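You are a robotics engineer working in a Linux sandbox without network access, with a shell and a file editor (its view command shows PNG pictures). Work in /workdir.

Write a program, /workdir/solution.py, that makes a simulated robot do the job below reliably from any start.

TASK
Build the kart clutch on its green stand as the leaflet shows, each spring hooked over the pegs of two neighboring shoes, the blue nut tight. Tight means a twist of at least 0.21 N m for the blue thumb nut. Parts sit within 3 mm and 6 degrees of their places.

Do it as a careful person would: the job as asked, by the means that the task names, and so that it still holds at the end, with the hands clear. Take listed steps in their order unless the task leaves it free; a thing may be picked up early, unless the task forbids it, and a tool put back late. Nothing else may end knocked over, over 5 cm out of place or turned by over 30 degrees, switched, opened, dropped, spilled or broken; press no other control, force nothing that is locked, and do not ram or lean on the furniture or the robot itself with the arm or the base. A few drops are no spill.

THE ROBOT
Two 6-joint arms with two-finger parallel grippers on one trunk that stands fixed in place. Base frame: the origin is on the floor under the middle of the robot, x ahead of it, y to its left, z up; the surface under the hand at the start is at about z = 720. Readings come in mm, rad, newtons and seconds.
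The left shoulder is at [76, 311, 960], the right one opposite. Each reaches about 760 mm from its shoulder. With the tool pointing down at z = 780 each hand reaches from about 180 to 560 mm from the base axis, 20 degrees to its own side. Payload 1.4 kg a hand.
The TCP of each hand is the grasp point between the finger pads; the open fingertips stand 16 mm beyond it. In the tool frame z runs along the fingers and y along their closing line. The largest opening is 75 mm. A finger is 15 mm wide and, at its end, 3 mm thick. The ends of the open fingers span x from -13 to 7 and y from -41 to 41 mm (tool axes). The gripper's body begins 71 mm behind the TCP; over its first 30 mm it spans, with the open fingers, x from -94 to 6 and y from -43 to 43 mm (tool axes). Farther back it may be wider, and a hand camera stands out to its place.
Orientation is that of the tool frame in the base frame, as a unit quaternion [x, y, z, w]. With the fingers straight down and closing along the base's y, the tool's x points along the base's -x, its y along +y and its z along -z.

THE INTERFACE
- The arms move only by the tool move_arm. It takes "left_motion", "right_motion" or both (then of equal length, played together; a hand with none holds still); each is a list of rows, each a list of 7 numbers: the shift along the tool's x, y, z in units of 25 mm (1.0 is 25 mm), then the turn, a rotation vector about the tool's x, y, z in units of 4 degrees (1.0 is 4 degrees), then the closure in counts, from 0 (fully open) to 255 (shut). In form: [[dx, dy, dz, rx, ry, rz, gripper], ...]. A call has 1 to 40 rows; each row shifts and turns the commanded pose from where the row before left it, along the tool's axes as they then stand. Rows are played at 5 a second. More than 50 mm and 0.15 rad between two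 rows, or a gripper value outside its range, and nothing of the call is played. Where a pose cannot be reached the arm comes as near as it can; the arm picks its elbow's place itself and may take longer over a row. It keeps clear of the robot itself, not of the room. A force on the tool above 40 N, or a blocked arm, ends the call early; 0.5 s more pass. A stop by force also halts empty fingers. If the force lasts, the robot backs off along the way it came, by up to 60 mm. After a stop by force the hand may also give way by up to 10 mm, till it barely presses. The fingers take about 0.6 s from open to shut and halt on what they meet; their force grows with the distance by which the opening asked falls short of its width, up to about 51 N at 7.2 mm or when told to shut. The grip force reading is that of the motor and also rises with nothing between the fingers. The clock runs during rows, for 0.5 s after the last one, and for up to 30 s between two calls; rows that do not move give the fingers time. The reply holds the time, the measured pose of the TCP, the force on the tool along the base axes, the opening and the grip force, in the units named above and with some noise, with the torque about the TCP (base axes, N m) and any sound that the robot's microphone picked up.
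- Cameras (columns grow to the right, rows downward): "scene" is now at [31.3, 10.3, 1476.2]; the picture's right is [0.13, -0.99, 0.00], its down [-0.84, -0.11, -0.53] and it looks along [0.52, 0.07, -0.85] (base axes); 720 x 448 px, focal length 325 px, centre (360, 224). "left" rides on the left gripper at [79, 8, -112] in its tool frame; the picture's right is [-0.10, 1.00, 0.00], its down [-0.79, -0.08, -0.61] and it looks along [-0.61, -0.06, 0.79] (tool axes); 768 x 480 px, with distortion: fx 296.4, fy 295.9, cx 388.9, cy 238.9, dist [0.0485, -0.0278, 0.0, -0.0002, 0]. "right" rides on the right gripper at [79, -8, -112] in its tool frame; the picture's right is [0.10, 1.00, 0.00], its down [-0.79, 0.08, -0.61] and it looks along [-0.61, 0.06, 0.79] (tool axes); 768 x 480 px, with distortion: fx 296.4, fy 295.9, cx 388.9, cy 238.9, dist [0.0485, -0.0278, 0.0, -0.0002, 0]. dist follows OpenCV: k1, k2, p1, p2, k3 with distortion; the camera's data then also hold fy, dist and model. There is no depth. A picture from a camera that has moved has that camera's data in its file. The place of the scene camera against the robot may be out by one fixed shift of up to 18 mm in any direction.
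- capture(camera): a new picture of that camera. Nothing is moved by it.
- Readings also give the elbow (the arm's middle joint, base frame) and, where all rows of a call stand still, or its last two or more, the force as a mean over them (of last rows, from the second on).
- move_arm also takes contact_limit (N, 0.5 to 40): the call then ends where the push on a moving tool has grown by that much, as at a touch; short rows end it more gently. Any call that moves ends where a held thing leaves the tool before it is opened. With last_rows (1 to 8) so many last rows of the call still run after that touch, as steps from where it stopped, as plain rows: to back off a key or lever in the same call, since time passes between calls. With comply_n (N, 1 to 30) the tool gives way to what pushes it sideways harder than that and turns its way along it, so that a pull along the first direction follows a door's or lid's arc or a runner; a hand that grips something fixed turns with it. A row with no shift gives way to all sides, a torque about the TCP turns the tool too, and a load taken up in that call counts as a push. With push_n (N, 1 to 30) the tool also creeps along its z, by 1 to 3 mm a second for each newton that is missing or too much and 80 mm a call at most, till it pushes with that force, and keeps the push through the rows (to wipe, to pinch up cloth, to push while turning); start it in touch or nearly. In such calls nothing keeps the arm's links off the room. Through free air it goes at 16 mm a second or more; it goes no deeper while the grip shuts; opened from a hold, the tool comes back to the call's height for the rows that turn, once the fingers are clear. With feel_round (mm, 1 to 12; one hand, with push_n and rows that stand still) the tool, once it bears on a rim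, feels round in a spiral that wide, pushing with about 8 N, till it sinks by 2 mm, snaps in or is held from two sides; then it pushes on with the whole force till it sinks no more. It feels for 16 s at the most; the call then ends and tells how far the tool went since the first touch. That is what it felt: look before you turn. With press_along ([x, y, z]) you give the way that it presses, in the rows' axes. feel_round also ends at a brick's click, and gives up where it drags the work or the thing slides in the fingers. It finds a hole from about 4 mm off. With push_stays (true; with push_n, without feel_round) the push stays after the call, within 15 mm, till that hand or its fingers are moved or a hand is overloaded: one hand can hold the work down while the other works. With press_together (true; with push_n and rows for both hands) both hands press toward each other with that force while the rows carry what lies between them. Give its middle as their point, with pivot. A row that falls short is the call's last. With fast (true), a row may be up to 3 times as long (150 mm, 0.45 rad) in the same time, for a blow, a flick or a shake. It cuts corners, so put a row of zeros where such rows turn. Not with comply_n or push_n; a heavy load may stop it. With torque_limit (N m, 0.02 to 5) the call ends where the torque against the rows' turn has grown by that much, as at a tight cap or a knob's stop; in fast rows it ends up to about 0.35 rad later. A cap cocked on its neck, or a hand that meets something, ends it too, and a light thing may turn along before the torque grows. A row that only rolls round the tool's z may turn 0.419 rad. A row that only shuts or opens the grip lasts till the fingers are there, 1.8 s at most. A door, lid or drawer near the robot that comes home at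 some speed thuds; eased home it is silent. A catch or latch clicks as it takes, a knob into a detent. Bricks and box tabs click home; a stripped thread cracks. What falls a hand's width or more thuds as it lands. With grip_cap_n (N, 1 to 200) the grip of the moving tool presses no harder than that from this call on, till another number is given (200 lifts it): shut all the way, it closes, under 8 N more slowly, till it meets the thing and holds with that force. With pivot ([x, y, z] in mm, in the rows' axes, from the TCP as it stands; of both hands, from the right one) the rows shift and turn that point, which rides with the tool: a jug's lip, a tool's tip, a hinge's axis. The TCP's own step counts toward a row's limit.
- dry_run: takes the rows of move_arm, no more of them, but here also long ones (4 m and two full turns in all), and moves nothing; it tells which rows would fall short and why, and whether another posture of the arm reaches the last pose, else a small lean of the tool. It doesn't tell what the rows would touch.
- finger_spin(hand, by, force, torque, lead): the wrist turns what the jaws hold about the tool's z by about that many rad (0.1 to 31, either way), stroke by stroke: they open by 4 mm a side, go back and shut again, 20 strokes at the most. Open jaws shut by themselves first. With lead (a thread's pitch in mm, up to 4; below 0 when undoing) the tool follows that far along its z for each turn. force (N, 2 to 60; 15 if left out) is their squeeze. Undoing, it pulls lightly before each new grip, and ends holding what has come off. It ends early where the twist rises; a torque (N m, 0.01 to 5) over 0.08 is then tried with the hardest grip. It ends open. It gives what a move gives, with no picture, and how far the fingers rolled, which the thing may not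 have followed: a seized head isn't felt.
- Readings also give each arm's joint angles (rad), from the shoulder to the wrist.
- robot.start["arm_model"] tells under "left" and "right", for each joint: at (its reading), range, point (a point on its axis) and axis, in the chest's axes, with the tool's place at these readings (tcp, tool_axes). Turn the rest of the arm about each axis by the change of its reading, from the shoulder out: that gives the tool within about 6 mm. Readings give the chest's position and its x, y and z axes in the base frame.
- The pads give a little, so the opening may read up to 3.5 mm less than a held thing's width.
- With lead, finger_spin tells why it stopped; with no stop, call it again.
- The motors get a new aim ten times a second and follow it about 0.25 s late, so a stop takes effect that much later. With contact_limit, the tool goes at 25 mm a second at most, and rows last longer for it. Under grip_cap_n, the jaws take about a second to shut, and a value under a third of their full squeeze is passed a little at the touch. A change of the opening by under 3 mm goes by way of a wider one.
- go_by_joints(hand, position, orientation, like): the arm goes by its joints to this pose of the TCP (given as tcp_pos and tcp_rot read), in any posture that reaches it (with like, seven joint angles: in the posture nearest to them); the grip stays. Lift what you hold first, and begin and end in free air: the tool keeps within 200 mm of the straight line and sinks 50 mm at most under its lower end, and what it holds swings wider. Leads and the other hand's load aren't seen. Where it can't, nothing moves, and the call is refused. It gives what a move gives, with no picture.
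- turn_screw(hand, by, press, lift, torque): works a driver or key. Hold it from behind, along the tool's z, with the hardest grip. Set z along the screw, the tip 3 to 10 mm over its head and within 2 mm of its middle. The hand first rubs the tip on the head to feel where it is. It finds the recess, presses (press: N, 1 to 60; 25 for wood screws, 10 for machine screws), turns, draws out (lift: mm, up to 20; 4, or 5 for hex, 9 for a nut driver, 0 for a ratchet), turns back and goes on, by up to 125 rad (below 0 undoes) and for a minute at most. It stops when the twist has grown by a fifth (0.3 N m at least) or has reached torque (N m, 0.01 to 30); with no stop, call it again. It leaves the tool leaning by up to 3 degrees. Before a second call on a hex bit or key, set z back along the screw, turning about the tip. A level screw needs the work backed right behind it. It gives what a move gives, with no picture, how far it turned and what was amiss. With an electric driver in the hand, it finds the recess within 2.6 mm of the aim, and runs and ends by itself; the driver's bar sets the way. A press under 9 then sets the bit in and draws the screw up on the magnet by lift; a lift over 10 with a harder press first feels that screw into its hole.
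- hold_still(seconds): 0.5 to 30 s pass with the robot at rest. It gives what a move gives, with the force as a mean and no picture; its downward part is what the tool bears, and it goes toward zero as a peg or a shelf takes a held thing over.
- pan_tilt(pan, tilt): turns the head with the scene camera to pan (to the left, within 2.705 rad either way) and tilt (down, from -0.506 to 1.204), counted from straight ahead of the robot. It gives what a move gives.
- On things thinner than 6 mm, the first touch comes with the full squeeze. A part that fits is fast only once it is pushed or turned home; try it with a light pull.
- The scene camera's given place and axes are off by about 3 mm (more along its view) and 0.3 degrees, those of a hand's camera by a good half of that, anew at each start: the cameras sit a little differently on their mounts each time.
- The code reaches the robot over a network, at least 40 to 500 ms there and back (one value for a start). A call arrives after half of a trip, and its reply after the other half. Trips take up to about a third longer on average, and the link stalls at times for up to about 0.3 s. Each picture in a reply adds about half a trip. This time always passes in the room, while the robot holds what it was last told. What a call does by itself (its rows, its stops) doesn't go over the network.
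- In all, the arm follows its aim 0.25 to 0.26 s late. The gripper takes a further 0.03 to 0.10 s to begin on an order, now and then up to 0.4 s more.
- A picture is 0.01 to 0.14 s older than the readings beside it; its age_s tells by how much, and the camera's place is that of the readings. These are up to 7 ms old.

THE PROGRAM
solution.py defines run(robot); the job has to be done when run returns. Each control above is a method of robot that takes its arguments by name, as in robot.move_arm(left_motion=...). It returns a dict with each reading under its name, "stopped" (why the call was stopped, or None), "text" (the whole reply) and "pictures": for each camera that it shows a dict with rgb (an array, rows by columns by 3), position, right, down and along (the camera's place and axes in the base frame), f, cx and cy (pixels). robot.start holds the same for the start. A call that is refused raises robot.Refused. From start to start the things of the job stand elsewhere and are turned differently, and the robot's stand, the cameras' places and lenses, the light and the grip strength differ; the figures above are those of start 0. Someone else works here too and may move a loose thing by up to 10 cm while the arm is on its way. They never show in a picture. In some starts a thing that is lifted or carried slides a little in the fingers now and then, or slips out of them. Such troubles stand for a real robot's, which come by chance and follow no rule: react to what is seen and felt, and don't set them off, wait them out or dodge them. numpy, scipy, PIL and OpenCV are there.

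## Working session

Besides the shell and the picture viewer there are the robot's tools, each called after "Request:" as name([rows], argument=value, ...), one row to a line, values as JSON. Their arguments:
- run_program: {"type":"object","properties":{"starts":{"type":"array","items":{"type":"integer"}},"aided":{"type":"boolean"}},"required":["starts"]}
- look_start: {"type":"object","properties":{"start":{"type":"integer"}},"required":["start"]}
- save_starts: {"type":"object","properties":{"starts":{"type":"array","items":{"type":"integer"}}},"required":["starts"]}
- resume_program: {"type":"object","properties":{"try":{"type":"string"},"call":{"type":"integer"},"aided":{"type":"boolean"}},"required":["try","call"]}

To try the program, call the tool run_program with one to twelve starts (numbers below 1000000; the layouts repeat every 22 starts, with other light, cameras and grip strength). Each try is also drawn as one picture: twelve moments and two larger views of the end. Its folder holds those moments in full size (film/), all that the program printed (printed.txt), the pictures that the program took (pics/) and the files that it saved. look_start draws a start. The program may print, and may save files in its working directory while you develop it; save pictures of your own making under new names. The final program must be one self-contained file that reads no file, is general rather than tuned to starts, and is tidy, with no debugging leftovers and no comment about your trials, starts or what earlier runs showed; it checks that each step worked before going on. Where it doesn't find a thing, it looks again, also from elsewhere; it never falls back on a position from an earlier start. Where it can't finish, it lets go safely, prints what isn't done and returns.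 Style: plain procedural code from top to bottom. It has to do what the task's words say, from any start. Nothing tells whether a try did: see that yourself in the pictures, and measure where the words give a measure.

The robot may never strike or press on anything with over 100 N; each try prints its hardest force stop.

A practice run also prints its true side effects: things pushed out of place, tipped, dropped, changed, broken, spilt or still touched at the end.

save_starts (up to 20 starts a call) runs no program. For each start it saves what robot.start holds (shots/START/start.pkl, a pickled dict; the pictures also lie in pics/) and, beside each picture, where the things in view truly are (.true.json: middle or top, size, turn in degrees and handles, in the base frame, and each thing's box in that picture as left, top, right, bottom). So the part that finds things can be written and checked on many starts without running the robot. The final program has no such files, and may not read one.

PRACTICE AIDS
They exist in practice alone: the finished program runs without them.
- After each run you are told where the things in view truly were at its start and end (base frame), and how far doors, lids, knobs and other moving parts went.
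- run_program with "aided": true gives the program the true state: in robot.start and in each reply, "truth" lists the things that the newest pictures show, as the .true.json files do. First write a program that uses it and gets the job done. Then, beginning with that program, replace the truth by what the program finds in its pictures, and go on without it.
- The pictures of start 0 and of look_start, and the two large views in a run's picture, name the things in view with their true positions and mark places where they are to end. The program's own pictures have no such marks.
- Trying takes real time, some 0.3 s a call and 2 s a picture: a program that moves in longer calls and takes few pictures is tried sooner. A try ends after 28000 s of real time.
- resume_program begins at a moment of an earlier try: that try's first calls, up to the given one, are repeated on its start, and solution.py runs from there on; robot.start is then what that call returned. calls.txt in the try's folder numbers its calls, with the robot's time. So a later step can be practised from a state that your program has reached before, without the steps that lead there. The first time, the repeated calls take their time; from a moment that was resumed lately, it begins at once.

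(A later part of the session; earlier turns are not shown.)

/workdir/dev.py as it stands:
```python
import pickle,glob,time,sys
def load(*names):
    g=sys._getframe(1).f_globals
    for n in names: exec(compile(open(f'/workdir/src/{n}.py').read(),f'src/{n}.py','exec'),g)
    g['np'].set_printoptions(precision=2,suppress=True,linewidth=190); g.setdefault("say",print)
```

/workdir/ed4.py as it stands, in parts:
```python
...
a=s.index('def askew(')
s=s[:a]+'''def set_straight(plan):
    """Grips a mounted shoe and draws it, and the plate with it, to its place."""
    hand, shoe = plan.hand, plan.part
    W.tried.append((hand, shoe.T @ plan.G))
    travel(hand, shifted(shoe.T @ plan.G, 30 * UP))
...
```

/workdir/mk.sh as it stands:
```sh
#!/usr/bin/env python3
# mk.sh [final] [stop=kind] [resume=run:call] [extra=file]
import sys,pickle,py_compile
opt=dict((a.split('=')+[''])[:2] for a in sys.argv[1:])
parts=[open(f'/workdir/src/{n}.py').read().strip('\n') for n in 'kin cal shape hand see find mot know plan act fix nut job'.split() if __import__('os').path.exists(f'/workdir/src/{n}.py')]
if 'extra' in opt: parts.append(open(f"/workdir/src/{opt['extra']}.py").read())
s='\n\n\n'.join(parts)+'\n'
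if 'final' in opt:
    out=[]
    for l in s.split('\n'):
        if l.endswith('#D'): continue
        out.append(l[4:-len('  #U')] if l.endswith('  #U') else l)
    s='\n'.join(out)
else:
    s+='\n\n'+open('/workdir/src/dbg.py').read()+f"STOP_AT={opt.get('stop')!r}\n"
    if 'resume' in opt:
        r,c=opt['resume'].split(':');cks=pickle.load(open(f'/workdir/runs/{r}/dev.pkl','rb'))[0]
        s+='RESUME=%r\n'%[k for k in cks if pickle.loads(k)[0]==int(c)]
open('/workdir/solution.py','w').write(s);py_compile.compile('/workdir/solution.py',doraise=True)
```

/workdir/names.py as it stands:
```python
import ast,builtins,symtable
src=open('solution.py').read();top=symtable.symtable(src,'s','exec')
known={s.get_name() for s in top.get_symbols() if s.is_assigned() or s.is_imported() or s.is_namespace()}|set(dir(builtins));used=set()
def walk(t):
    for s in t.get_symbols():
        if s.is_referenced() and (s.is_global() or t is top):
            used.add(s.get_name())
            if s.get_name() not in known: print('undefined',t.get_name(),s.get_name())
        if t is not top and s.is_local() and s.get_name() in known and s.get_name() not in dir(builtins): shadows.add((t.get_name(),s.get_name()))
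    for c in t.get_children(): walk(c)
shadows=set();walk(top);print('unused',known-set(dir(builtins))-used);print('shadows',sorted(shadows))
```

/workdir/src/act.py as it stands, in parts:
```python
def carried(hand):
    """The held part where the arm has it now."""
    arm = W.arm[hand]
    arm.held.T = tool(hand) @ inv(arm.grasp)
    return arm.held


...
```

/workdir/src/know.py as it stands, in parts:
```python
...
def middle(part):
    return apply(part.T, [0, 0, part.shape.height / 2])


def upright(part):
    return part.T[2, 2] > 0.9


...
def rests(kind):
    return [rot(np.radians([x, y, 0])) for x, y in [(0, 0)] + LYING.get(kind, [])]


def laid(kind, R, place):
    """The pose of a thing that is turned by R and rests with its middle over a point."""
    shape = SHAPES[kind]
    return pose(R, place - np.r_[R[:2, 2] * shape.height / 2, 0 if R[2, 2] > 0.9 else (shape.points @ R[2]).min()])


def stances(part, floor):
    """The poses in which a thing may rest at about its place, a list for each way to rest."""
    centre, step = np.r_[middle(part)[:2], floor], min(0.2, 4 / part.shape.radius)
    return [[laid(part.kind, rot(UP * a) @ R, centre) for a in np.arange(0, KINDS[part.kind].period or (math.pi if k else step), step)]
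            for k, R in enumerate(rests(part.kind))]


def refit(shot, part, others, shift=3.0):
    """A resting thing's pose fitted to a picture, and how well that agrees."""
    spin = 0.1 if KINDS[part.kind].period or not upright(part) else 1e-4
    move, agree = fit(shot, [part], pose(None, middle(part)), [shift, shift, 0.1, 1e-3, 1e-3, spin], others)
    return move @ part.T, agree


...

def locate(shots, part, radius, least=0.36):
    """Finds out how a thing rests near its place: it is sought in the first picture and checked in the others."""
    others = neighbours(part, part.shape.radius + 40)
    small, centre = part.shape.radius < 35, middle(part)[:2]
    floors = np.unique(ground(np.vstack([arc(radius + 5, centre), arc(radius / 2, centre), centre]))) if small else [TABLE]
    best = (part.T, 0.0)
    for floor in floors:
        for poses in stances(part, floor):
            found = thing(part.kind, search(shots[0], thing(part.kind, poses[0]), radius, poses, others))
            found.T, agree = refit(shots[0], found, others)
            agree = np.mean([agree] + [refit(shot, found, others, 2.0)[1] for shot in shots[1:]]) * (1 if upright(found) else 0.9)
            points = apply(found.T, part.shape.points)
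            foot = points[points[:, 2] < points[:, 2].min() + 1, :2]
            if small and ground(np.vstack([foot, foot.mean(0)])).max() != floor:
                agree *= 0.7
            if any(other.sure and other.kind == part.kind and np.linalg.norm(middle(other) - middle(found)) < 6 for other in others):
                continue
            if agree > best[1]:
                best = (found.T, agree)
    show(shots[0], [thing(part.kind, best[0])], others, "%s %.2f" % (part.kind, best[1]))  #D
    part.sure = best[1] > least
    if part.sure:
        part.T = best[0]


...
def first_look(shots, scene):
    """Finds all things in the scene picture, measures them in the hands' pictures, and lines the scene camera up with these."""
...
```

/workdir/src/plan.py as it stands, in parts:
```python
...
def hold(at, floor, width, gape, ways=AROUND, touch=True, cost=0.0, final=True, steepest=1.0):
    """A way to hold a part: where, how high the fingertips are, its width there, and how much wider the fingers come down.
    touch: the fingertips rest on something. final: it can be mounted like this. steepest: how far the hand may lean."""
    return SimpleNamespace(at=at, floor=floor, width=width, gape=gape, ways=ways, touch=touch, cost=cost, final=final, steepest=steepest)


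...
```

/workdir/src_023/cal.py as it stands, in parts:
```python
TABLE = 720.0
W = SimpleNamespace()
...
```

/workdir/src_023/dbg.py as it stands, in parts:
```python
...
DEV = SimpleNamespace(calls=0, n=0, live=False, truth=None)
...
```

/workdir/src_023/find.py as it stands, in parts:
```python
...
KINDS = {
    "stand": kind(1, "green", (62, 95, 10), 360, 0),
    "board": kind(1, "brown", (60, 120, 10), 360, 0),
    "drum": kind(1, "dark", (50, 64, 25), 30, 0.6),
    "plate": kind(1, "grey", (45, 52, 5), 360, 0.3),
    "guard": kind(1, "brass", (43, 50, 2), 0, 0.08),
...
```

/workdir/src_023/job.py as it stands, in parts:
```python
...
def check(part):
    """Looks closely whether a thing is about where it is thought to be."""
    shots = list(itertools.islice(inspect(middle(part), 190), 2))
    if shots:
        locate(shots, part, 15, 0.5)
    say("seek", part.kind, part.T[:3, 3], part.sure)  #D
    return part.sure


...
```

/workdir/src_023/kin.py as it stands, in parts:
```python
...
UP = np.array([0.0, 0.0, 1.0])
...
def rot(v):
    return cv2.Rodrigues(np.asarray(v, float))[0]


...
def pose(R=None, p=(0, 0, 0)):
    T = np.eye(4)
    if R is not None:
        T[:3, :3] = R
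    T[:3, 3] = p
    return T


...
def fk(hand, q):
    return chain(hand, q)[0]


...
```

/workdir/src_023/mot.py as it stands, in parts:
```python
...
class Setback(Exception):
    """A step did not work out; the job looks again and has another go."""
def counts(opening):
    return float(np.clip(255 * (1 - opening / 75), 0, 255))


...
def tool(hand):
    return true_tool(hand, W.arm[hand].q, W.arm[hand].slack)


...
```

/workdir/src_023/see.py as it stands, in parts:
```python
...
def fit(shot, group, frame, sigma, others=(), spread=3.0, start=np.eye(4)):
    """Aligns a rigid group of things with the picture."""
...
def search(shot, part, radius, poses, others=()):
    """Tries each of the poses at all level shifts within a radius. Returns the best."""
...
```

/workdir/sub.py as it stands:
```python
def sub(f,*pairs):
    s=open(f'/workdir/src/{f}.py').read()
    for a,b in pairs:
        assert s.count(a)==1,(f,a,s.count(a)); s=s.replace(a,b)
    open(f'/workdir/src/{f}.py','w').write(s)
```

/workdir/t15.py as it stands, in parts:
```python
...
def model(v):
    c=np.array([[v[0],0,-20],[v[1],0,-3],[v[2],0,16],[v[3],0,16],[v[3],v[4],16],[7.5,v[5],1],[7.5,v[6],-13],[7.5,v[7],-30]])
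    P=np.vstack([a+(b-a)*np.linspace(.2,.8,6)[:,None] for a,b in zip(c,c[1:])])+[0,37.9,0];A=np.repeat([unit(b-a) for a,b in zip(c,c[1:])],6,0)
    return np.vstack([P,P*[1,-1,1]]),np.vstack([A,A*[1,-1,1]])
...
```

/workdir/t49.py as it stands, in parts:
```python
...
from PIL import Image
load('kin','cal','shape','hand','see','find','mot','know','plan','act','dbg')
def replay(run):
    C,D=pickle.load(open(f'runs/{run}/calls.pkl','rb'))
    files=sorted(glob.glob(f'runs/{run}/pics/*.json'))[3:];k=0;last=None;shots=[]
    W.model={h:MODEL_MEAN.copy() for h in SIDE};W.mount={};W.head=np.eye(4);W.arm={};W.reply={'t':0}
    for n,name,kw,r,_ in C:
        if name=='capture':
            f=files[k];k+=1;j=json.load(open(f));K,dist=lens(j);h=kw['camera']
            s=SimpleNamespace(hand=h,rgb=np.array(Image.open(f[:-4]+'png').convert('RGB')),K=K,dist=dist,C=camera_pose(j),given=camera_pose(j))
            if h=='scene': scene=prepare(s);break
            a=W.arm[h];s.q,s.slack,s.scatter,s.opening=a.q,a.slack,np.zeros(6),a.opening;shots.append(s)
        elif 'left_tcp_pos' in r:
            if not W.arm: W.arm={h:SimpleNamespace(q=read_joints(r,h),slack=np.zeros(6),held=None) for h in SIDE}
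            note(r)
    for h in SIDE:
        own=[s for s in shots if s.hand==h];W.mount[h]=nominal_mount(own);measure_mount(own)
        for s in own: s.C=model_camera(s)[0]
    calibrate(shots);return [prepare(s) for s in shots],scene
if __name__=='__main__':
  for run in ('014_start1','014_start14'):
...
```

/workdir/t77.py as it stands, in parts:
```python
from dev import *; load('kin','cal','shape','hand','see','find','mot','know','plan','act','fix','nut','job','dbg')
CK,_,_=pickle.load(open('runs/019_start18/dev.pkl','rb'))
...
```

```bash
cd /workdir; for s in 88 90 91 92 98 105; do echo "== $s"; grep -E "lying|TUMBLE|RECOVER|pick|to tilt|RESULT|SETBACK|seek|roll |NOPLAN|Error" runs/024_start$s/log.txt | sed -E 's/ +/ /g; s/way -?[0-9]+ //' | cut -c1-105 | head -32; done
```

```text
== 88
 93 lying [('spring', array([ 0., 1., -0.])), ('spring', array([ 0., 1., -0.]))] {'shoe': 1}
 93 TUMBLE shoe (0, -161)
 93 seek shoe [737.28 -53.94 720. ] False
 93 seek shoe [737.46 -54.14 720. ] False
 131 seek shoe [767.39 332.29 720. ] False
 152 seek shoe [ 201.76 -165.03 720.02] True
 152 pick shoe [463.14 -48.1 720.02] left w 63.2 tilt 51 cost 6.4 up [ 0. -0. 1.]
 174 to tilt -39 up [ 1. -0. -0.] low 0.0
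 196 RESULT [([380.0, 474.0, 736.0], 90)] [391.71 472.67 738.54]
 196 pick shoe [397.64 462.52 738.54] left w 63.2 tilt -24 cost 0.7 up [ 1. -0. -0.]
 215 to tilt 47 up [ 0.33 -0. -0.95] low 0.0
 240 RESULT [([415.0, 419.0, 729.0], 160)] [423.64 415.72 730.01]
 240 RECOVER shoe
 251 seek shoe [427.32 417.13 741.17] True
 251 pick shoe [427.32 417.13 741.17] left w 63.2 tilt 36 cost 4.8 up [ 0.33 0. -0.95]
 268 to tilt -35 up [1. 0. 0.] low 0.0
 285 RESULT [([315.0, 9.0, 736.0], 90)] [320.04 7.55 738.54]
 285 pick shoe [325.92 17.72 738.54] right w 63.2 tilt 51 cost 1.4 up [1. 0. 0.]
 309 to tilt -39 up [0. 0. 1.] low 0.0
 326 RESULT [([295.0, -91.0, 732.0], 0)] [300.88 -93.02 731.75]
 326 pick shoe [300.88 -93.02 720. ] right w 30.4 tilt 0 cost 0.4 up [0. 0. 1.]
 339 to tilt 0 up [0. 0. 1.] low -0.0
 354 RESULT [([355.0, -139.0, 732.0], 0)] [ 359.78 -139.24 731.75]
 354 pick spring [ 538.14 -239.64 735.34] right w 45.5 tilt 51 cost 2.0 up [ 0. 1. -0.]
 363 SETBACK the spring is not where it was
 378 seek spring [ 541.49 -236.47 731.42] True
 378 pick spring [ 541.49 -236.47 731.42] right w 7.1 tilt 12 cost 0.4 up [-0. -0. 1.]
 390 roll 0 1.000 [0, 0, 0, 0]
 393 to tilt 12 up [-0. -0. 1.] low 0.3
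 407 RESULT [([409.0, -468.0, 724.0], 0)] [ 405.51 -470.64 723.7 ]
 407 TUMBLE spring (90, 0)
 407 pick spring [ 414.02 -317.31 731.4 ] right w 45.5 tilt 51 cost 1.7 up [ 0. -0. 1.]
== 90
 92 lying [('spring', array([-0., 1., -0.])), ('spring', array([-0., 1., -0.]))] {}
 92 TUMBLE shoe (0, -161)
 92 pick shoe [ 287.21 -142.68 720. ] right w 63.2 tilt 0 cost 7.5 up [-0. 0. 1.]
 141 to tilt -0 up [-0. -0. 1.] low 0.0
 157 RESULT [([462.0, -403.0, 732.0], 0)] [ 433.42 -409.18 731.75]
 157 pick shoe [ 433.43 -409.18 720. ] right w 63.2 tilt 51 cost 4.6 up [-0. -0. 1.]
 172 to tilt -39 up [ 1. -0. -0.] low 0.0
 191 RESULT [([429.0, -450.0, 736.0], 90)] [ 404.86 -455.88 738.54]
 191 pick shoe [ 399.01 -466.08 738.54] right w 63.2 tilt -24 cost 0.8 up [ 1. -0. -0.]
 210 to tilt 47 up [ 0.33 -0. -0.95] low 0.0
 236 RESULT [([464.0, -404.0, 729.0], 160)] [ 438.06 -410.93 730.01]
 236 RECOVER shoe
 247 seek shoe [ 440.09 -411.27 741.16] True
 247 pick shoe [ 440.09 -411.27 741.16] right w 63.2 tilt 36 cost 4.8 up [ 0.33 -0. -0.95]
 263 to tilt -35 up [1. 0. 0.] low 0.0
 281 RESULT [([319.0, -105.0, 736.0], 90)] [ 299.79 -109.12 738.54]
 281 pick shoe [ 305.67 -119.29 738.54] left w 63.2 tilt 51 cost 1.4 up [1. 0. 0.]
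 305 to tilt -39 up [ 0. -0. 1.] low 3.8
 322 RESULT [([492.0, 364.0, 732.0], 0)] [483.27 353.12 731.75]
 322 pick shoe [483.27 353.12 720. ] left w 30.4 tilt 0 cost 0.4 up [ 0. -0. 1.]
 340 to tilt -0 up [-0. 0. 1.] low -0.0
 356 RESULT [([491.0, 363.0, 732.0], 0)] [477.95 356.04 731.75]
 356 pick spring [ 532.14 -240.47 735.34] right w 45.5 tilt 51 cost 1.5 up [-0. 1. -0.]
 371 SETBACK the spring is not where it was
 386 seek spring [ 536. -237.58 731.41] True
 386 pick spring [ 536. -237.58 731.41] right w 7.1 tilt 0 cost 0.5 up [-0. 0. 1.]
 401 roll 0 1.000 [0, 0, 0, 0]
 404 to tilt -0 up [-0. 0. 1.] low 0.2
 418 RESULT [([460.0, -386.0, 724.0], 0)] [ 434.6 -394.07 723.7 ]
 418 TUMBLE spring (90, 0)
 418 pick spring [ 385.42 -237.45 731.4 ] right w 45.5 tilt 51 cost 2.1 up [ 0. -0. 1.]
 435 to tilt -39 up [0. 1. 0.] low 3.1
== 91
 95 lying [] {}
 95 TUMBLE shoe (0, -161)
 95 pick shoe [516.09 187.63 720.02] left w 63.2 tilt 51 cost 6.3 up [0. 0. 1.]
 144 to tilt -39 up [-1. -0. -0.] low 0.0
 162 RESULT [([270.0, -21.0, 736.0], 90)] [271.53 -20.8 732.6 ]
 162 pick shoe [261.34 -26.64 732.6 ] right w 63.2 tilt 0 cost 5.2 up [-1. -0. -0.]
 187 to tilt 0 up [-1. 0. 0.] low 0.0
 203 RESULT [([406.0, -452.0, 736.0], 90)] [ 405.79 -453.93 732.6 ]
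 203 pick shoe [ 395.65 -447.99 732.6 ] right w 63.2 tilt 0 cost 5.1 up [-1. 0. 0.]
 217 to tilt 0 up [-1. 0. -0.] low 0.0
 231 RESULT [([405.0, -452.0, 736.0], 90)] [ 404.82 -454.21 732.6 ]
 231 pick shoe [ 394.7 -448.24 732.6 ] right w 63.2 tilt 0 cost 5.1 up [-1. 0. -0.]
 244 to tilt 0 up [-1. 0. -0.] low 0.0
 258 RESULT [([406.0, -452.0, 736.0], 90)] [ 405.49 -454.48 732.6 ]
 258 pick shoe [ 395.37 -448.51 732.6 ] right w 63.2 tilt 0 cost 5.1 up [-1. 0. -0.]
 271 to tilt -0 up [-1. 0. -0.] low 0.0
 285 RESULT [([406.0, -453.0, 736.0], 90)] [ 405.7 -454.52 732.6 ]
 285 pick shoe [ 395.59 -448.51 732.6 ] right w 63.2 tilt 0 cost 5.1 up [-1. 0. -0.]
 299 to tilt 0 up [-1. 0. -0.] low 0.0
 312 RESULT [([406.0, -453.0, 736.0], 90)] [ 405.9 -454.44 732.6 ]
 312 pick shoe [ 395.78 -448.47 732.6 ] right w 63.2 tilt 0 cost 5.1 up [-1. 0. -0.]
 325 to tilt 0 up [-1. 0. -0.] low 0.0
 339 RESULT [([404.0, -452.0, 736.0], 90)] [ 403.64 -453.1 732.6 ]
 339 pick shoe [ 393.52 -447.12 732.6 ] right w 63.2 tilt 0 cost 5.1 up [-1. 0. -0.]
 357 to tilt 0 up [-1. 0. -0.] low 0.0
 370 RESULT [([406.0, -452.0, 736.0], 90)] [ 405.47 -454.3 732.6 ]
 370 RECOVER shoe
 380 seek shoe [ 411.47 -448.3 720. ] False
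 397 seek shoe [ 411.69 -455.5 720. ] False
 410 seek shoe [ 316.27 -427.96 720. ] False
 422 seek shoe [ 413.27 -308.45 720. ] False
 436 seek shoe [ 730.67 -178.21 720. ] False
== 92
 92 lying [('spring', array([ 0., 1., -0.]))] {}
 92 TUMBLE shoe (0, -161)
 92 pick shoe [316.57 3.23 720. ] right w 63.2 tilt 51 cost 5.7 up [ 0. -0. 1.]
 146 to tilt -39 up [1. 0. 0.] low 0.0
 168 RESULT [([459.0, -192.0, 736.0], 90)] [ 448.74 -197.93 738.54]
 168 pick shoe [ 448.74 -186.18 738.54] right w 63.2 tilt -24 cost 0.7 up [1. 0. 0.]
 187 to tilt 47 up [ 0.33 0. -0.95] low 0.0
 208 RESULT [([528.0, -189.0, 729.0], 160)] [ 511.97 -197.32 730.01]
 208 RECOVER shoe
 219 seek shoe [ 515.6 -196.68 741.18] True
 219 pick shoe [ 515.6 -196.68 741.18] right w 63.2 tilt 36 cost 4.8 up [ 0.33 0. -0.95]
 236 to tilt -35 up [1. 0. 0.] low 0.0
 253 RESULT [([463.0, -192.0, 736.0], 90)] [ 451.51 -198.07 738.54]
 253 pick shoe [ 457.39 -208.25 738.54] left w 63.2 tilt 51 cost 1.4 up [1. 0. 0.]
 283 to tilt -39 up [ 0. -0. 1.] low 3.2
 302 RESULT [([382.0, 416.0, 732.0], 0)] [377.87 414.43 731.75]
 302 pick shoe [377.87 414.43 720. ] left w 30.4 tilt 0 cost 0.3 up [ 0. -0. 1.]
 316 to tilt 0 up [-0. -0. 1.] low -0.0
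 330 RESULT [([374.0, 418.0, 732.0], 0)] [375.18 415.56 731.75]
 330 pick spring [ 570.43 -432.3 735.34] right w 45.5 tilt 51 cost 2.5 up [ 0. 1. -0.]
 343 SETBACK the spring is not where it was
 352 seek spring [ 576.72 -435.65 731.38] True
 352 pick spring [ 576.72 -435.65 731.38] right w 7.1 tilt -24 cost 2.5 up [-0. -0. 1.]
 366 roll 0 1.000 [0, 0, 0, 2]
 369 to tilt -24 up [-0. -0. 1.] low 0.4
 385 RESULT [([281.0, -20.0, 724.0], 0)] [270.45 -20.79 723.7 ]
 385 TUMBLE spring (90, 0)
 385 pick spring [ 445.23 -356.14 731.4 ] right w 45.5 tilt 51 cost 1.5 up [-0. -0. 1.]
 403 to tilt -39 up [ 0. 1. -0.] low 2.5
 422 RESULT [([394.0, -496.0, 724.0], 90)] [ 375.39 -499.28 723.94]
 422 RECOVER spring
 436 seek spring [ 372.27 -503.61 723.93] True
== 98
 104 lying [('spring', array([ 0., 1., -0.])), ('spring', array([ 0., 1., -0.])), ('spring', array([ 0., 
 104 TUMBLE shoe (0, -161)
 104 pick shoe [ 315.64 -254.61 719.99] right w 63.2 tilt 0 cost 7.5 up [ 0. -0. 1.]
 154 to tilt -0 up [-0. -0. 1.] low -0.0
 172 RESULT [([382.0, -488.0, 732.0], 0)] [ 390.51 -485.17 731.75]
 172 pick shoe [ 390.52 -485.17 720. ] right w 63.2 tilt 51 cost 4.6 up [-0. -0. 1.]
 190 to tilt -39 up [ 1. -0. -0.] low 0.0
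 211 RESULT [([336.0, -218.0, 736.0], 90)] [ 343.88 -218.45 738.54]
 211 pick shoe [ 349.76 -228.62 738.54] right w 63.2 tilt -24 cost 0.6 up [ 1. -0. -0.]
 233 to tilt 47 up [ 0.33 0. -0.95] low 0.0
 258 RESULT [([384.0, -488.0, 729.0], 160)] [ 392.9 -486.36 730.01]
 258 RECOVER shoe
 269 seek shoe [ 394.35 -487.47 741.15] True
 269 pick shoe [ 394.35 -487.47 741.15] right w 63.2 tilt 36 cost 4.8 up [ 0.33 -0. -0.95]
 288 to tilt -35 up [ 1. 0. -0.] low 0.0
 307 RESULT [([338.0, -216.0, 736.0], 90)] [ 345.11 -214.76 738.54]
 307 pick shoe [ 351.01 -224.92 738.54] left w 63.2 tilt 51 cost 1.4 up [ 1. 0. -0.]
 323 SETBACK the shoe is not where it was
 343 seek shoe [ 351.01 -224.92 738.54] False
 359 seek shoe [ 335.34 -128.03 720. ] False
 391 seek shoe [720.74 354.91 720. ] False
 479 SETBACK the shoe cannot be found
 494 seek shoe [720.74 354.91 720. ] False
 512 seek shoe [ 334.94 -128.04 720. ] False
 545 seek shoe [720.99 355.43 720. ] False
 633 SETBACK the shoe cannot be found
 648 seek shoe [720.99 355.43 720. ] False
 665 seek shoe [ 334.56 -128.16 720. ] False
 696 seek shoe [720.99 355.21 720. ] False
 784 SETBACK the shoe cannot be found
 799 seek shoe [720.99 355.21 720. ] False
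 816 seek shoe [ 335.19 -128.09 720. ] False
== 105
 100 lying [('spring', array([0. , 0.71, 0.71])), ('spring', array([0., 1., 0.])), ('spring', array([ 0.,
 100 TUMBLE shoe (0, -161)
 100 pick shoe [ 287.33 -212.77 720.01] right w 63.2 tilt 0 cost 7.5 up [ 0. -0. 1.]
 149 to tilt -0 up [-0. 0. 1.] low -0.0
 166 RESULT [([391.0, -223.0, 732.0], 0)] [ 390.6 -216.72 731.75]
 166 pick shoe [ 390.6 -216.72 720. ] right w 63.2 tilt 51 cost 4.7 up [-0. 0. 1.]
 183 to tilt -39 up [ 1. -0. -0.] low 0.0
 202 RESULT [([387.0, -221.0, 736.0], 90)] [ 389.84 -214.03 738.54]
 202 pick shoe [ 389.86 -202.28 738.54] right w 63.2 tilt -24 cost 0.6 up [ 1. -0. -0.]
 223 to tilt 47 up [ 0.33 0. -0.95] low 0.0
 246 RESULT [([308.0, 68.0, 729.0], 160)] [303.34 72.6 730.01]
 246 RECOVER shoe
 259 seek shoe [304.79 75.1 741.17] True
 259 pick shoe [304.79 75.1 741.17] left w 63.2 tilt -24 cost 4.8 up [ 0.33 0. -0.95]
 289 SETBACK the shoe slipped out of the fingers
 309 seek shoe [310.98 65.53 741.16] True
 309 pick shoe [310.98 65.53 741.16] right w 63.2 tilt 36 cost 4.9 up [ 0.33 0. -0.95]
 335 to tilt -35 up [1. 0. 0.] low 0.0
 354 RESULT [([387.0, -221.0, 736.0], 90)] [ 388.88 -214.27 738.54]
 354 pick shoe [ 394.73 -224.46 738.54] left w 63.2 tilt 51 cost 1.4 up [1. 0. 0.]
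 370 SETBACK the shoe is not where it was
 390 seek shoe [ 394.73 -224.46 738.54] False
 405 seek shoe [ 320.22 -268.15 720. ] False
 414 seek shoe [ 790.05 -316.97 720. ] False
 517 SETBACK the shoe cannot be found
 517 seek shoe [ 790.05 -316.97 720. ] False
 534 seek shoe [ 320.19 -268.1 720. ] False
 543 seek shoe [ 788.87 -316.17 720. ] False
 645 SETBACK the shoe cannot be found
 645 seek shoe [ 788.87 -316.17 720. ] False
 662 seek shoe [ 320.16 -268.04 720. ] False
 671 seek shoe [ 789.37 -316.88 720. ] False
```

```bash
cd /workdir && cat > t89.py <<'EOF'
import pickle,cv2,numpy as np,re
T=[]
for s,t0,t1 in ((98,290,360),(105,340,406),(91,340,398)):
    C,TI,L=pickle.load(open(f'runs/024_start{s}/dev.pkl','rb'))
    sel=[cv2.resize(cv2.imdecode(x,1),(260,260),interpolation=cv2.INTER_AREA) for x,(t,l) in zip(TI,L) if t0<=t<=t1 and re.search('shoe|held',l)]
    sel=sel[-5:]; sel+=[0*sel[0]]*(5-len(sel)); T.append(np.hstack(sel))
cv2.imwrite('v/a.png',np.vstack(T))
EOF
python3 t89.py; for s in 88 90 92 98 105 91; do echo "== $s"; sed -n '/TUMBLE spring/,$p' runs/024_start$s/log.txt | grep -E "TUMBLE|RECOVER|pick|to tilt|RESULT|SETBACK|seek|roll |NOPLAN|Error" | sed -E 's/ +/ /g; s/way -?[0-9]+ //; s/\[ ?[0-9.]+ -?[0-9.]+ 7[0-9.]+ ?\]//' | cut -c1-75 | head -18 | paste -sd'|' ; done
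```

```text
== 88
 407 TUMBLE spring (90, 0)| 407 pick spring  right w 45.5 tilt 51 cost 1.7 up [ 0. -0. 1.]| 423 to tilt -39 up [0. 1. 0.] low 3.3| 442 RESULT [([317.0, 9.0, 724.0], 90)] | 442 RECOVER spring| 450 seek spring  True| 450 pick spring  right w 45.5 tilt 51 cost 2.3 up [ 0. 1. -0.]| 467 to tilt -39 up [-0. -0. 1.] low 2.9| 484 RESULT [([326.0, -512.0, 724.0], 90)] | 484 pick spring  left w 45.5 tilt 12 cost 2.3 up [ 0. 1. -0.]| 508 to tilt -33 up [ 0. -0.71 0.71] low 3.6| 525 RESULT [([313.0, 8.0, 724.0], 135)] | 525 pick spring  right w 45.5 tilt 12 cost 0.3 up [ 0. -0.71 0.71]| 550 to tilt -33 up [ 0. -0. 1.] low 1.0| 566 RESULT [([266.0, -79.0, 724.0], 180)] | 566 pick spring  right w 7.1 tilt 0 cost 0.2 up [ 0. -0. 1.]| 585 roll 0 1.000 [180, 0, 90, 0]| 587 to tilt -0 up [ 0. -0. 1.] low 0.3
== 90
 418 TUMBLE spring (90, 0)| 418 pick spring  right w 45.5 tilt 51 cost 2.1 up [ 0. -0. 1.]| 435 to tilt -39 up [0. 1. 0.] low 3.1| 454 RESULT [([264.0, -153.0, 724.0], 90)] | 454 RECOVER spring| 463 seek spring  True| 463 pick spring  right w 45.5 tilt 51 cost 2.3 up [-0. 1. 0.]| 472 SETBACK the spring is not where it was| 483 seek spring  True| 483 pick spring  right w 7.1 tilt 0 cost 0.4 up [ 0. -0. 1.]| 500 roll 0 1.000 [90, 0, 0, 0]| 503 to tilt -0 up [-0. 0. 1.] low 0.2| 518 RESULT [([416.0, -475.0, 724.0], 0)] 
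== 92
 385 TUMBLE spring (90, 0)| 385 pick spring  right w 45.5 tilt 51 cost 1.5 up [-0. -0. 1.]| 403 to tilt -39 up [ 0. 1. -0.] low 2.5| 422 RESULT [([394.0, -496.0, 724.0], 90)] | 422 RECOVER spring| 436 seek spring  True| 436 pick spring  right w 45.5 tilt 0 cost 2.6 up [0. 1. 0.]| 450 to tilt 45 up [0. 0.71 0.71] low 3.1| 468 RESULT [([466.0, -196.0, 724.0], 135)] | 468 pick spring  right w 45.5 tilt 0 cost 0.2 up [0. 0.71 0.71]| 484 to tilt 45 up [0. 0. 1.] low 6.1| 499 RESULT [([328.0, 15.0, 724.0], 135)] | 499 pick spring  left w 7.1 tilt 0 cost 0.2 up [0. 0. 1.]| 522 roll 45 1.381 [135, 0, 0, 0]| 524 to tilt 0 up [0. 0.71 0.71] low 0.1| 537 RESULT [([323.0, 14.0, 724.0], 135)] | 537 pick spring  right w 45.5 tilt 0 cost 0.3 up [0. 0.71 0.71]| 563 to tilt 45 up [-0. -0. 1.] low 5.0
== 98
1191 TUMBLE spring (90, 0)|1191 pick spring  right w 45.5 tilt 51 cost 1.9 up [ 0. -0. 1.]|1211 to tilt -39 up [0. 1. 0.] low 2.1|1231 RESULT [([382.0, -468.0, 724.0], 90)] |1231 RECOVER spring|1240 seek spring  True|1240 pick spring  right w 45.5 tilt 51 cost 1.8 up [ 0. 1. -0.]|1250 SETBACK the spring is not where it was|1267 seek spring  True|1267 pick spring  right w 45.5 tilt 24 cost 6.1 up [-0. 0. 1.]|1290 to tilt 24 up [-0. -0. 1.] low 0.4|1307 RESULT [([312.0, 70.0, 724.0], 0)] |1307 pick spring  right w 45.5 tilt 0 cost 2.5 up [-0. 1. 0.]|1328 to tilt 45 up [-0. 0.71 0.71] low 3.7|1348 RESULT [([383.0, -472.0, 724.0], 45)] |1348 pick spring  right w 45.5 tilt 0 cost 0.2 up [-0. 0.71 0.71]|1368 to tilt 45 up [-0. 0. 1.] low 4.4|1385 RESULT [([312.0, -34.0, 724.0], 0)] 
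== 105
 996 TUMBLE spring (45, 0)| 996 pick spring  right w 45.5 tilt 12 cost 0.5 up [ 0. -0. 1.]|1020 to tilt -33 up [0. 0.71 0.71] low 1.3|1042 RESULT [([344.0, -133.0, 724.0], 45)] |1042 RECOVER spring|1056 seek spring  True|1056 pick spring  right w 45.5 tilt 0 cost 0.5 up [ 0. -0.71 0.71]|1078 to tilt 45 up [-0. -0. 1.] low 4.5|1094 RESULT [([349.0, -27.0, 724.0], 0)] |1094 pick spring  left w 7.1 tilt 0 cost 0.2 up [-0. -0. 1.]|1118 roll 0 1.000 [0, 90, 0, 0]|1121 to tilt -0 up [0. 0. 1.] low 0.2|1138 RESULT [([389.0, 495.0, 724.0], 0)] 
== 91
1858 TUMBLE spring (90, 0)|1858 pick spring  right w 45.5 tilt 0 cost 2.5 up [-0. 0. 1.]|1876 to tilt 45 up [0. 0.71 0.71] low 5.4|1895 RESULT [([406.0, -454.0, 724.0], 45)] |1895 pick spring  right w 45.5 tilt 0 cost 0.2 up [0. 0.71 0.71]|1912 to tilt 45 up [-0. 1. 0.] low 4.7|1930 RESULT [([406.0, -455.0, 724.0], 90)] |1930 RECOVER spring|1942 seek spring  True|1942 pick spring  right w 45.5 tilt 51 cost 1.5 up [-0. 1. -0.]|1951 SETBACK the spring is not where it was|1964 seek spring  True|1964 pick spring  right w 45.5 tilt 12 cost 2.3 up [-0. 1. -0.]|1980 to tilt -33 up [ 0. -0.71 0.71] low 2.5|1999 RESULT [([268.0, -111.0, 724.0], 45)] |1999 pick spring  left w 45.5 tilt 12 cost 0.4 up [ 0. -0.71 0.71]|2027 to tilt 57 up [-0. 0. 1.] low 9.9|2043 RESULT [([297.0, -60.0, 724.0], 0)] 
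```

View /workdir/v/a.png

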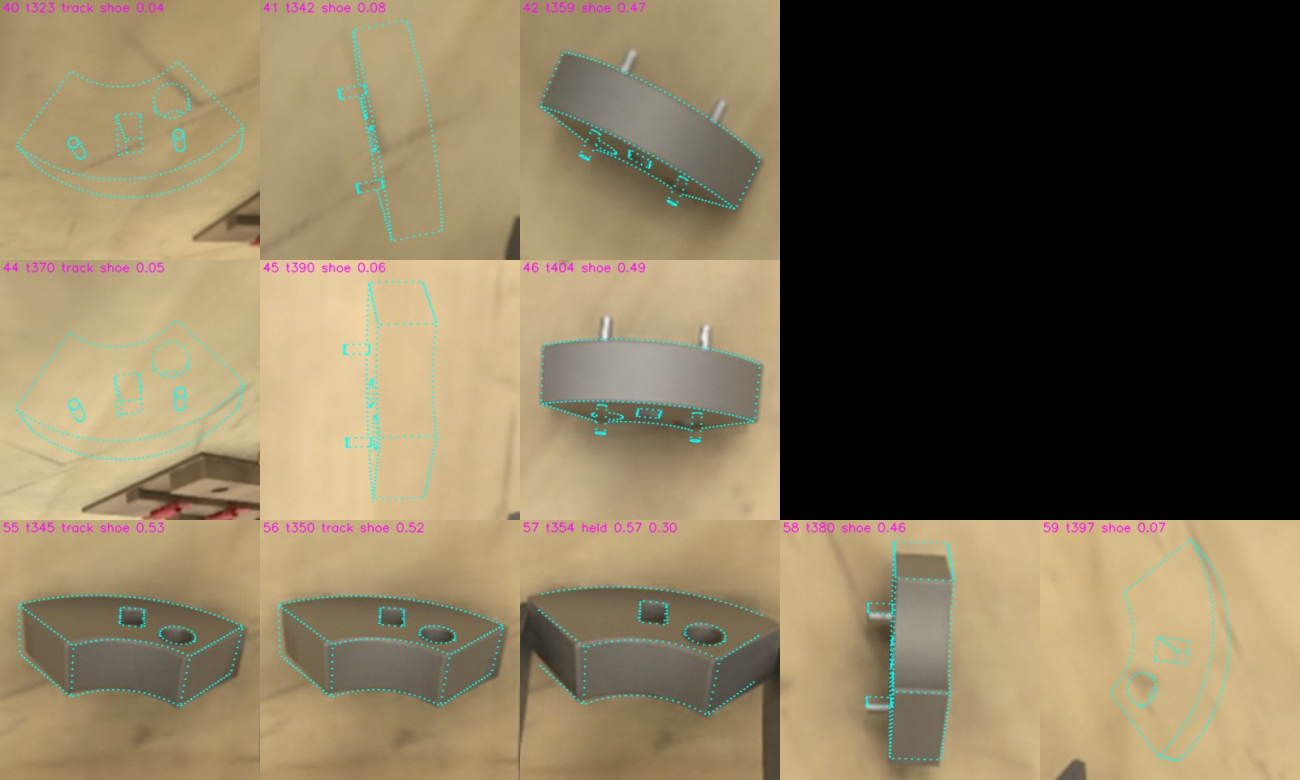

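```bash
cd /workdir && cat > t89.py <<'EOF'
import pickle,cv2,numpy as np,re
T=[]
for s,t0,t1 in ((88,445,510),(90,455,473),(98,1235,1251),(91,1935,1980),(92,430,525)):
    C,TI,L=pickle.load(open(f'runs/024_start{s}/dev.pkl','rb'))
    sel=[cv2.resize(cv2.imdecode(x,1),(210,210),interpolation=cv2.INTER_AREA) for x,(t,l) in zip(TI,L) if t0<=t<=t1 and re.search('spring|held',l)]
    sel=sel[:8]; sel+=[0*sel[0]]*(8-len(sel)); T.append(np.hstack(sel))
cv2.imwrite('v/a.png',np.vstack(T))
EOF
python3 t89.py
```

```text
(no output)
```

View /workdir/v/a.png

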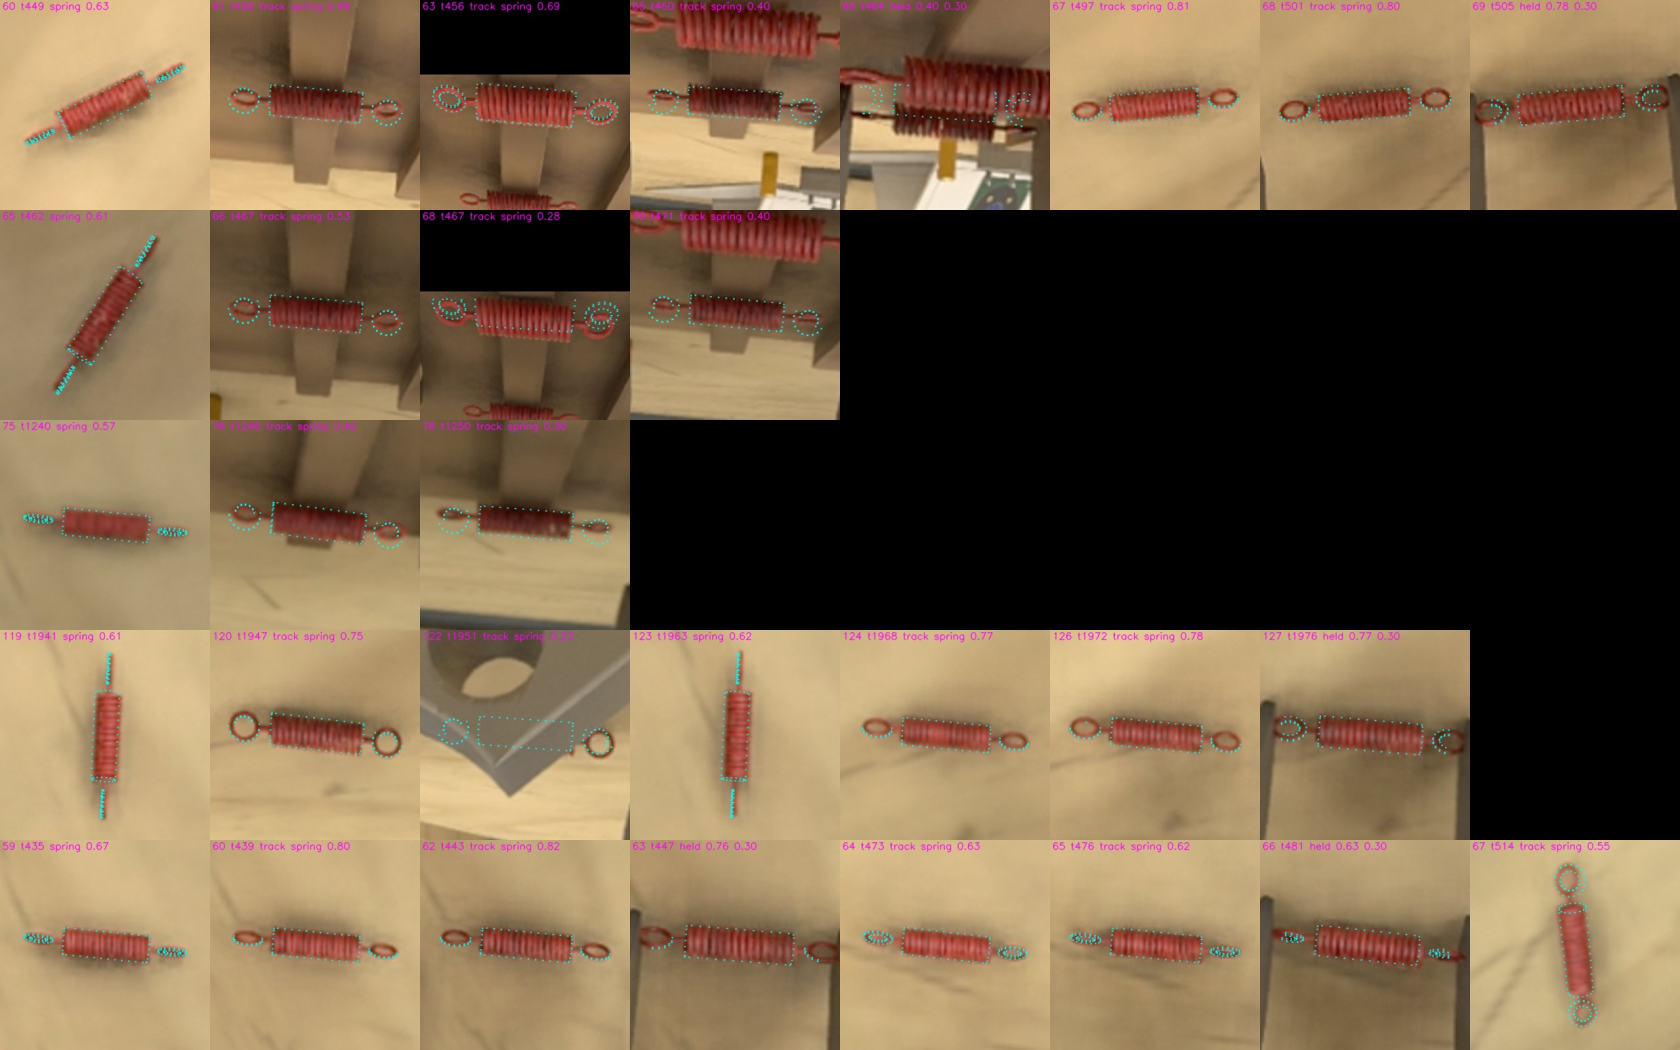

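```bash
cd /workdir && cat > ed2.py <<'EOF'
from sub import sub
sub('know',
('''def stances(part, floor):
    """The poses in which a thing may rest at about its place, a list for each way to rest."""
    centre, step = np.r_[middle(part)[:2], floor], min(0.2, 4 / part.shape.radius)
    return [[laid(part.kind, rot(UP * a) @ R, centre) for a in np.arange(0, KINDS[part.kind].period or (math.pi if k else step), step)]
            for k, R in enumerate(rests(part.kind))]
''','''def stances(part, floor, close):
    """The poses in which a thing may rest at about its place, a list for each way to rest. Only a close look tells all of them apart."""
    centre, step, period = np.r_[middle(part)[:2], floor], min(0.2, 4 / part.shape.radius), KINDS[part.kind].period
    ways = [(np.eye(3), np.arange(0, period or step, step))]
    for R in rests(part.kind)[1:] if close or not period else ():
        ways += [(R, half + np.arange(0, math.pi, step)) for half in np.arange(0, period or math.pi, math.pi)]
    return [[laid(part.kind, rot(UP * a) @ R, centre) for a in turns] for R, turns in ways]
'''),
('''    move, agree = fit(shot, [part], pose(None, middle(part)), [shift, shift, 0.1, 1e-3, 1e-3, spin], others)
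''','''    rock = 0.05 if part.kind == "shoe" and not upright(part) else 1e-3
    move, agree = fit(shot, [part], pose(None, middle(part)), [shift, shift, 0.1, rock, rock, spin], others)
'''),
('def locate(shots, part, radius, least=0.36):','def locate(shots, part, radius, close=False):'),
('stances(part, floor):\n            found','stances(part, floor, close):\n            found'),
('part.sure = best[1] > least','part.sure = best[1] > (0.5 if close else 0.36)'),
)
sub('job',('locate(shots, part, 15, 0.5)','locate(shots, part, 15, close=True)'))
EOF
python3 ed2.py; cat > src/e12.py <<'EOF'
real_send, real_pick = send, pick
DROP = SimpleNamespace(picks=0, plan=None, row=None)
def pick(plan):
    real_pick(plan)
    if DROP.plan is None:
        DROP.rng = np.random.default_rng(int(1e6 * abs(W.model["left"][0])) % 9973)
        DROP.plan = set(DROP.rng.choice(30, 4, replace=False))
    DROP.row = (int(DROP.rng.integers(7, 14)) if DROP.rng.random() < 0.8 else int(DROP.rng.integers(14, 26))) if DROP.picks in DROP.plan else None
    DROP.picks += 1
def send(hand, rows, **options):
    arm = W.arm[hand]
    if DROP.row is not None and arm.held and len(rows) > 3:
        k, DROP.row = min(DROP.row, len(rows) - 4), None
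        rows = [r[:6] + [counts(arm.hold.width + 5) if i >= k else r[6]] for i, r in enumerate(rows)][:k + 3]
        real_send(hand, rows, **options); say("DROP", arm.held.kind, arm.hold.width, k, carried(hand).T[:3, 3], "stand", W.built[0].T[:2, 3])
        for side, a in W.arm.items(): a.aim, a.doubt = fk(side, a.q), 0.6
        name, arm.held, arm.load, W.last_seen = arm.held.kind, None, 0.0, tool(hand)[:3, 3]
        raise Setback("the %s slipped out of the fingers" % name)
    return real_send(hand, rows, **options)
real_seek = seek
def seek(name):
    try: real_seek(name); DROP.lost = 0
    except Setback:
        say("LOST", name, [(x["centre"], x["tilt"]) for x in DEV.truth if name in x["name"]]); DROP.lost = getattr(DROP, "lost", 0) + 1
        if DROP.lost > 1: raise SystemExit
        raise
EOF
./mk.sh extra=e12 && python3 names.py | head -1 && cat > t91.py <<'EOF'
exec(open('t49.py').read().split("if __name__")[0].replace("'act','dbg'","'act','fix','nut','job','dbg'"))
say=lambda *a:None
for run in ('024_start105','024_start90'):
    shots,scene=replay(run);t=time.time();first_look(shots,scene)
    print(run,'%.0fs'%(time.time()-t),[(p.kind,round(p.T[2,3]-TABLE),round(p.T[2,2],1),bool(p.sure)) for p in W.things if p.kind in('shoe','spring','weight')])
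EOF
python3 t91.py
```

```text
undefined restore RESUME
Traceback (most recent call last):
  File "/workdir/t91.py", line 4, in <module>
    shots,scene=replay(run);t=time.time();first_look(shots,scene)
                ~~~~~~^^^^^
  File "<string>", line 20, in replay
  File "src/cal.py", line 64, in model_camera
    B = joint_terms(hand, shot.q, shot.slack)
  File "src/cal.py", line 31, in joint_terms
    g = gravity_torque(hand, q)
  File "src/cal.py", line 21, in gravity_torque
    (5, T[:3, 3] - 110 * T[:3, 2] - 40 * T[:3, 0], 1.0), (5, T[:3, 3], W.arm[hand].load / 9.81)]
                                                                       ^^^^^^^^^^^^^^^^
AttributeError: 'types.SimpleNamespace' object has no attribute 'load'
```

```bash
cd /workdir && sed -i 's/held=None) for h in SIDE/held=None,load=0.0) for h in SIDE/' t49.py && python3 t91.py
```

```text
Traceback (most recent call last):
  File "/workdir/t91.py", line 4, in <module>
    shots,scene=replay(run);t=time.time();first_look(shots,scene)
                                          ~~~~~~~~~~^^^^^^^^^^^^^
  File "src/know.py", line 162, in first_look
    locate(best_views(shots, part)[:1], part, 45)
    ~~~~~~^^^^^^^^^^^^^^^^^^^^^^^^^^^^^^^^^^^^^^^
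  File "src/know.py", line 78, in locate
    floors = np.unique(ground(np.vstack([arc(radius + 5, centre), arc(radius / 2, centre), centre]))) if small else [TABLE]
                       ~~~~~~^^^^^^^^^^^^^^^^^^^^^^^^^^^^^^^^^^^^^^^^^^^^^^^^^^^^^^^^^^^^^^^^^^^^^^^
  File "src/know.py", line 30, in ground
    for base in [part for part in W.things if part.kind in ("board", "stand")] + W.built:
                                                                                 ^^^^^^^
AttributeError: 'types.SimpleNamespace' object has no attribute 'built'
```

```bash
cd /workdir && sed -i 's/^say=lambda \*a:None/say=lambda *a:None; W.built=[]/' t91.py && python3 t91.py
```

```text
024_start105 13s [('spring', 11, np.float64(1.0), True), ('spring', 11, np.float64(1.0), True), ('spring', 11, np.float64(1.0), True), ('spring', 11, np.float64(1.0), True), ('shoe', 0, np.float64(1.0), True), ('shoe', 0, np.float64(1.0), True), ('shoe', 0, np.float64(1.0), True), ('shoe', 0, np.float64(1.0), True), ('weight', 0, np.float64(1.0), True), ('weight', 0, np.float64(1.0), True), ('weight', 0, np.float64(1.0), True), ('weight', 4, np.float64(-0.0), True)]
024_start90 14s [('spring', 11, np.float64(1.0), True), ('spring', 11, np.float64(1.0), True), ('spring', 11, np.float64(1.0), True), ('spring', 11, np.float64(1.0), True), ('shoe', 0, np.float64(1.0), True), ('shoe', 0, np.float64(1.0), True), ('shoe', 0, np.float64(1.0), True), ('shoe', 0, np.float64(1.0), True), ('weight', 4, np.float64(1.0), True), ('weight', 0, np.float64(1.0), True), ('weight', 0, np.float64(1.0), True), ('weight', 0, np.float64(1.0), True)]
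```

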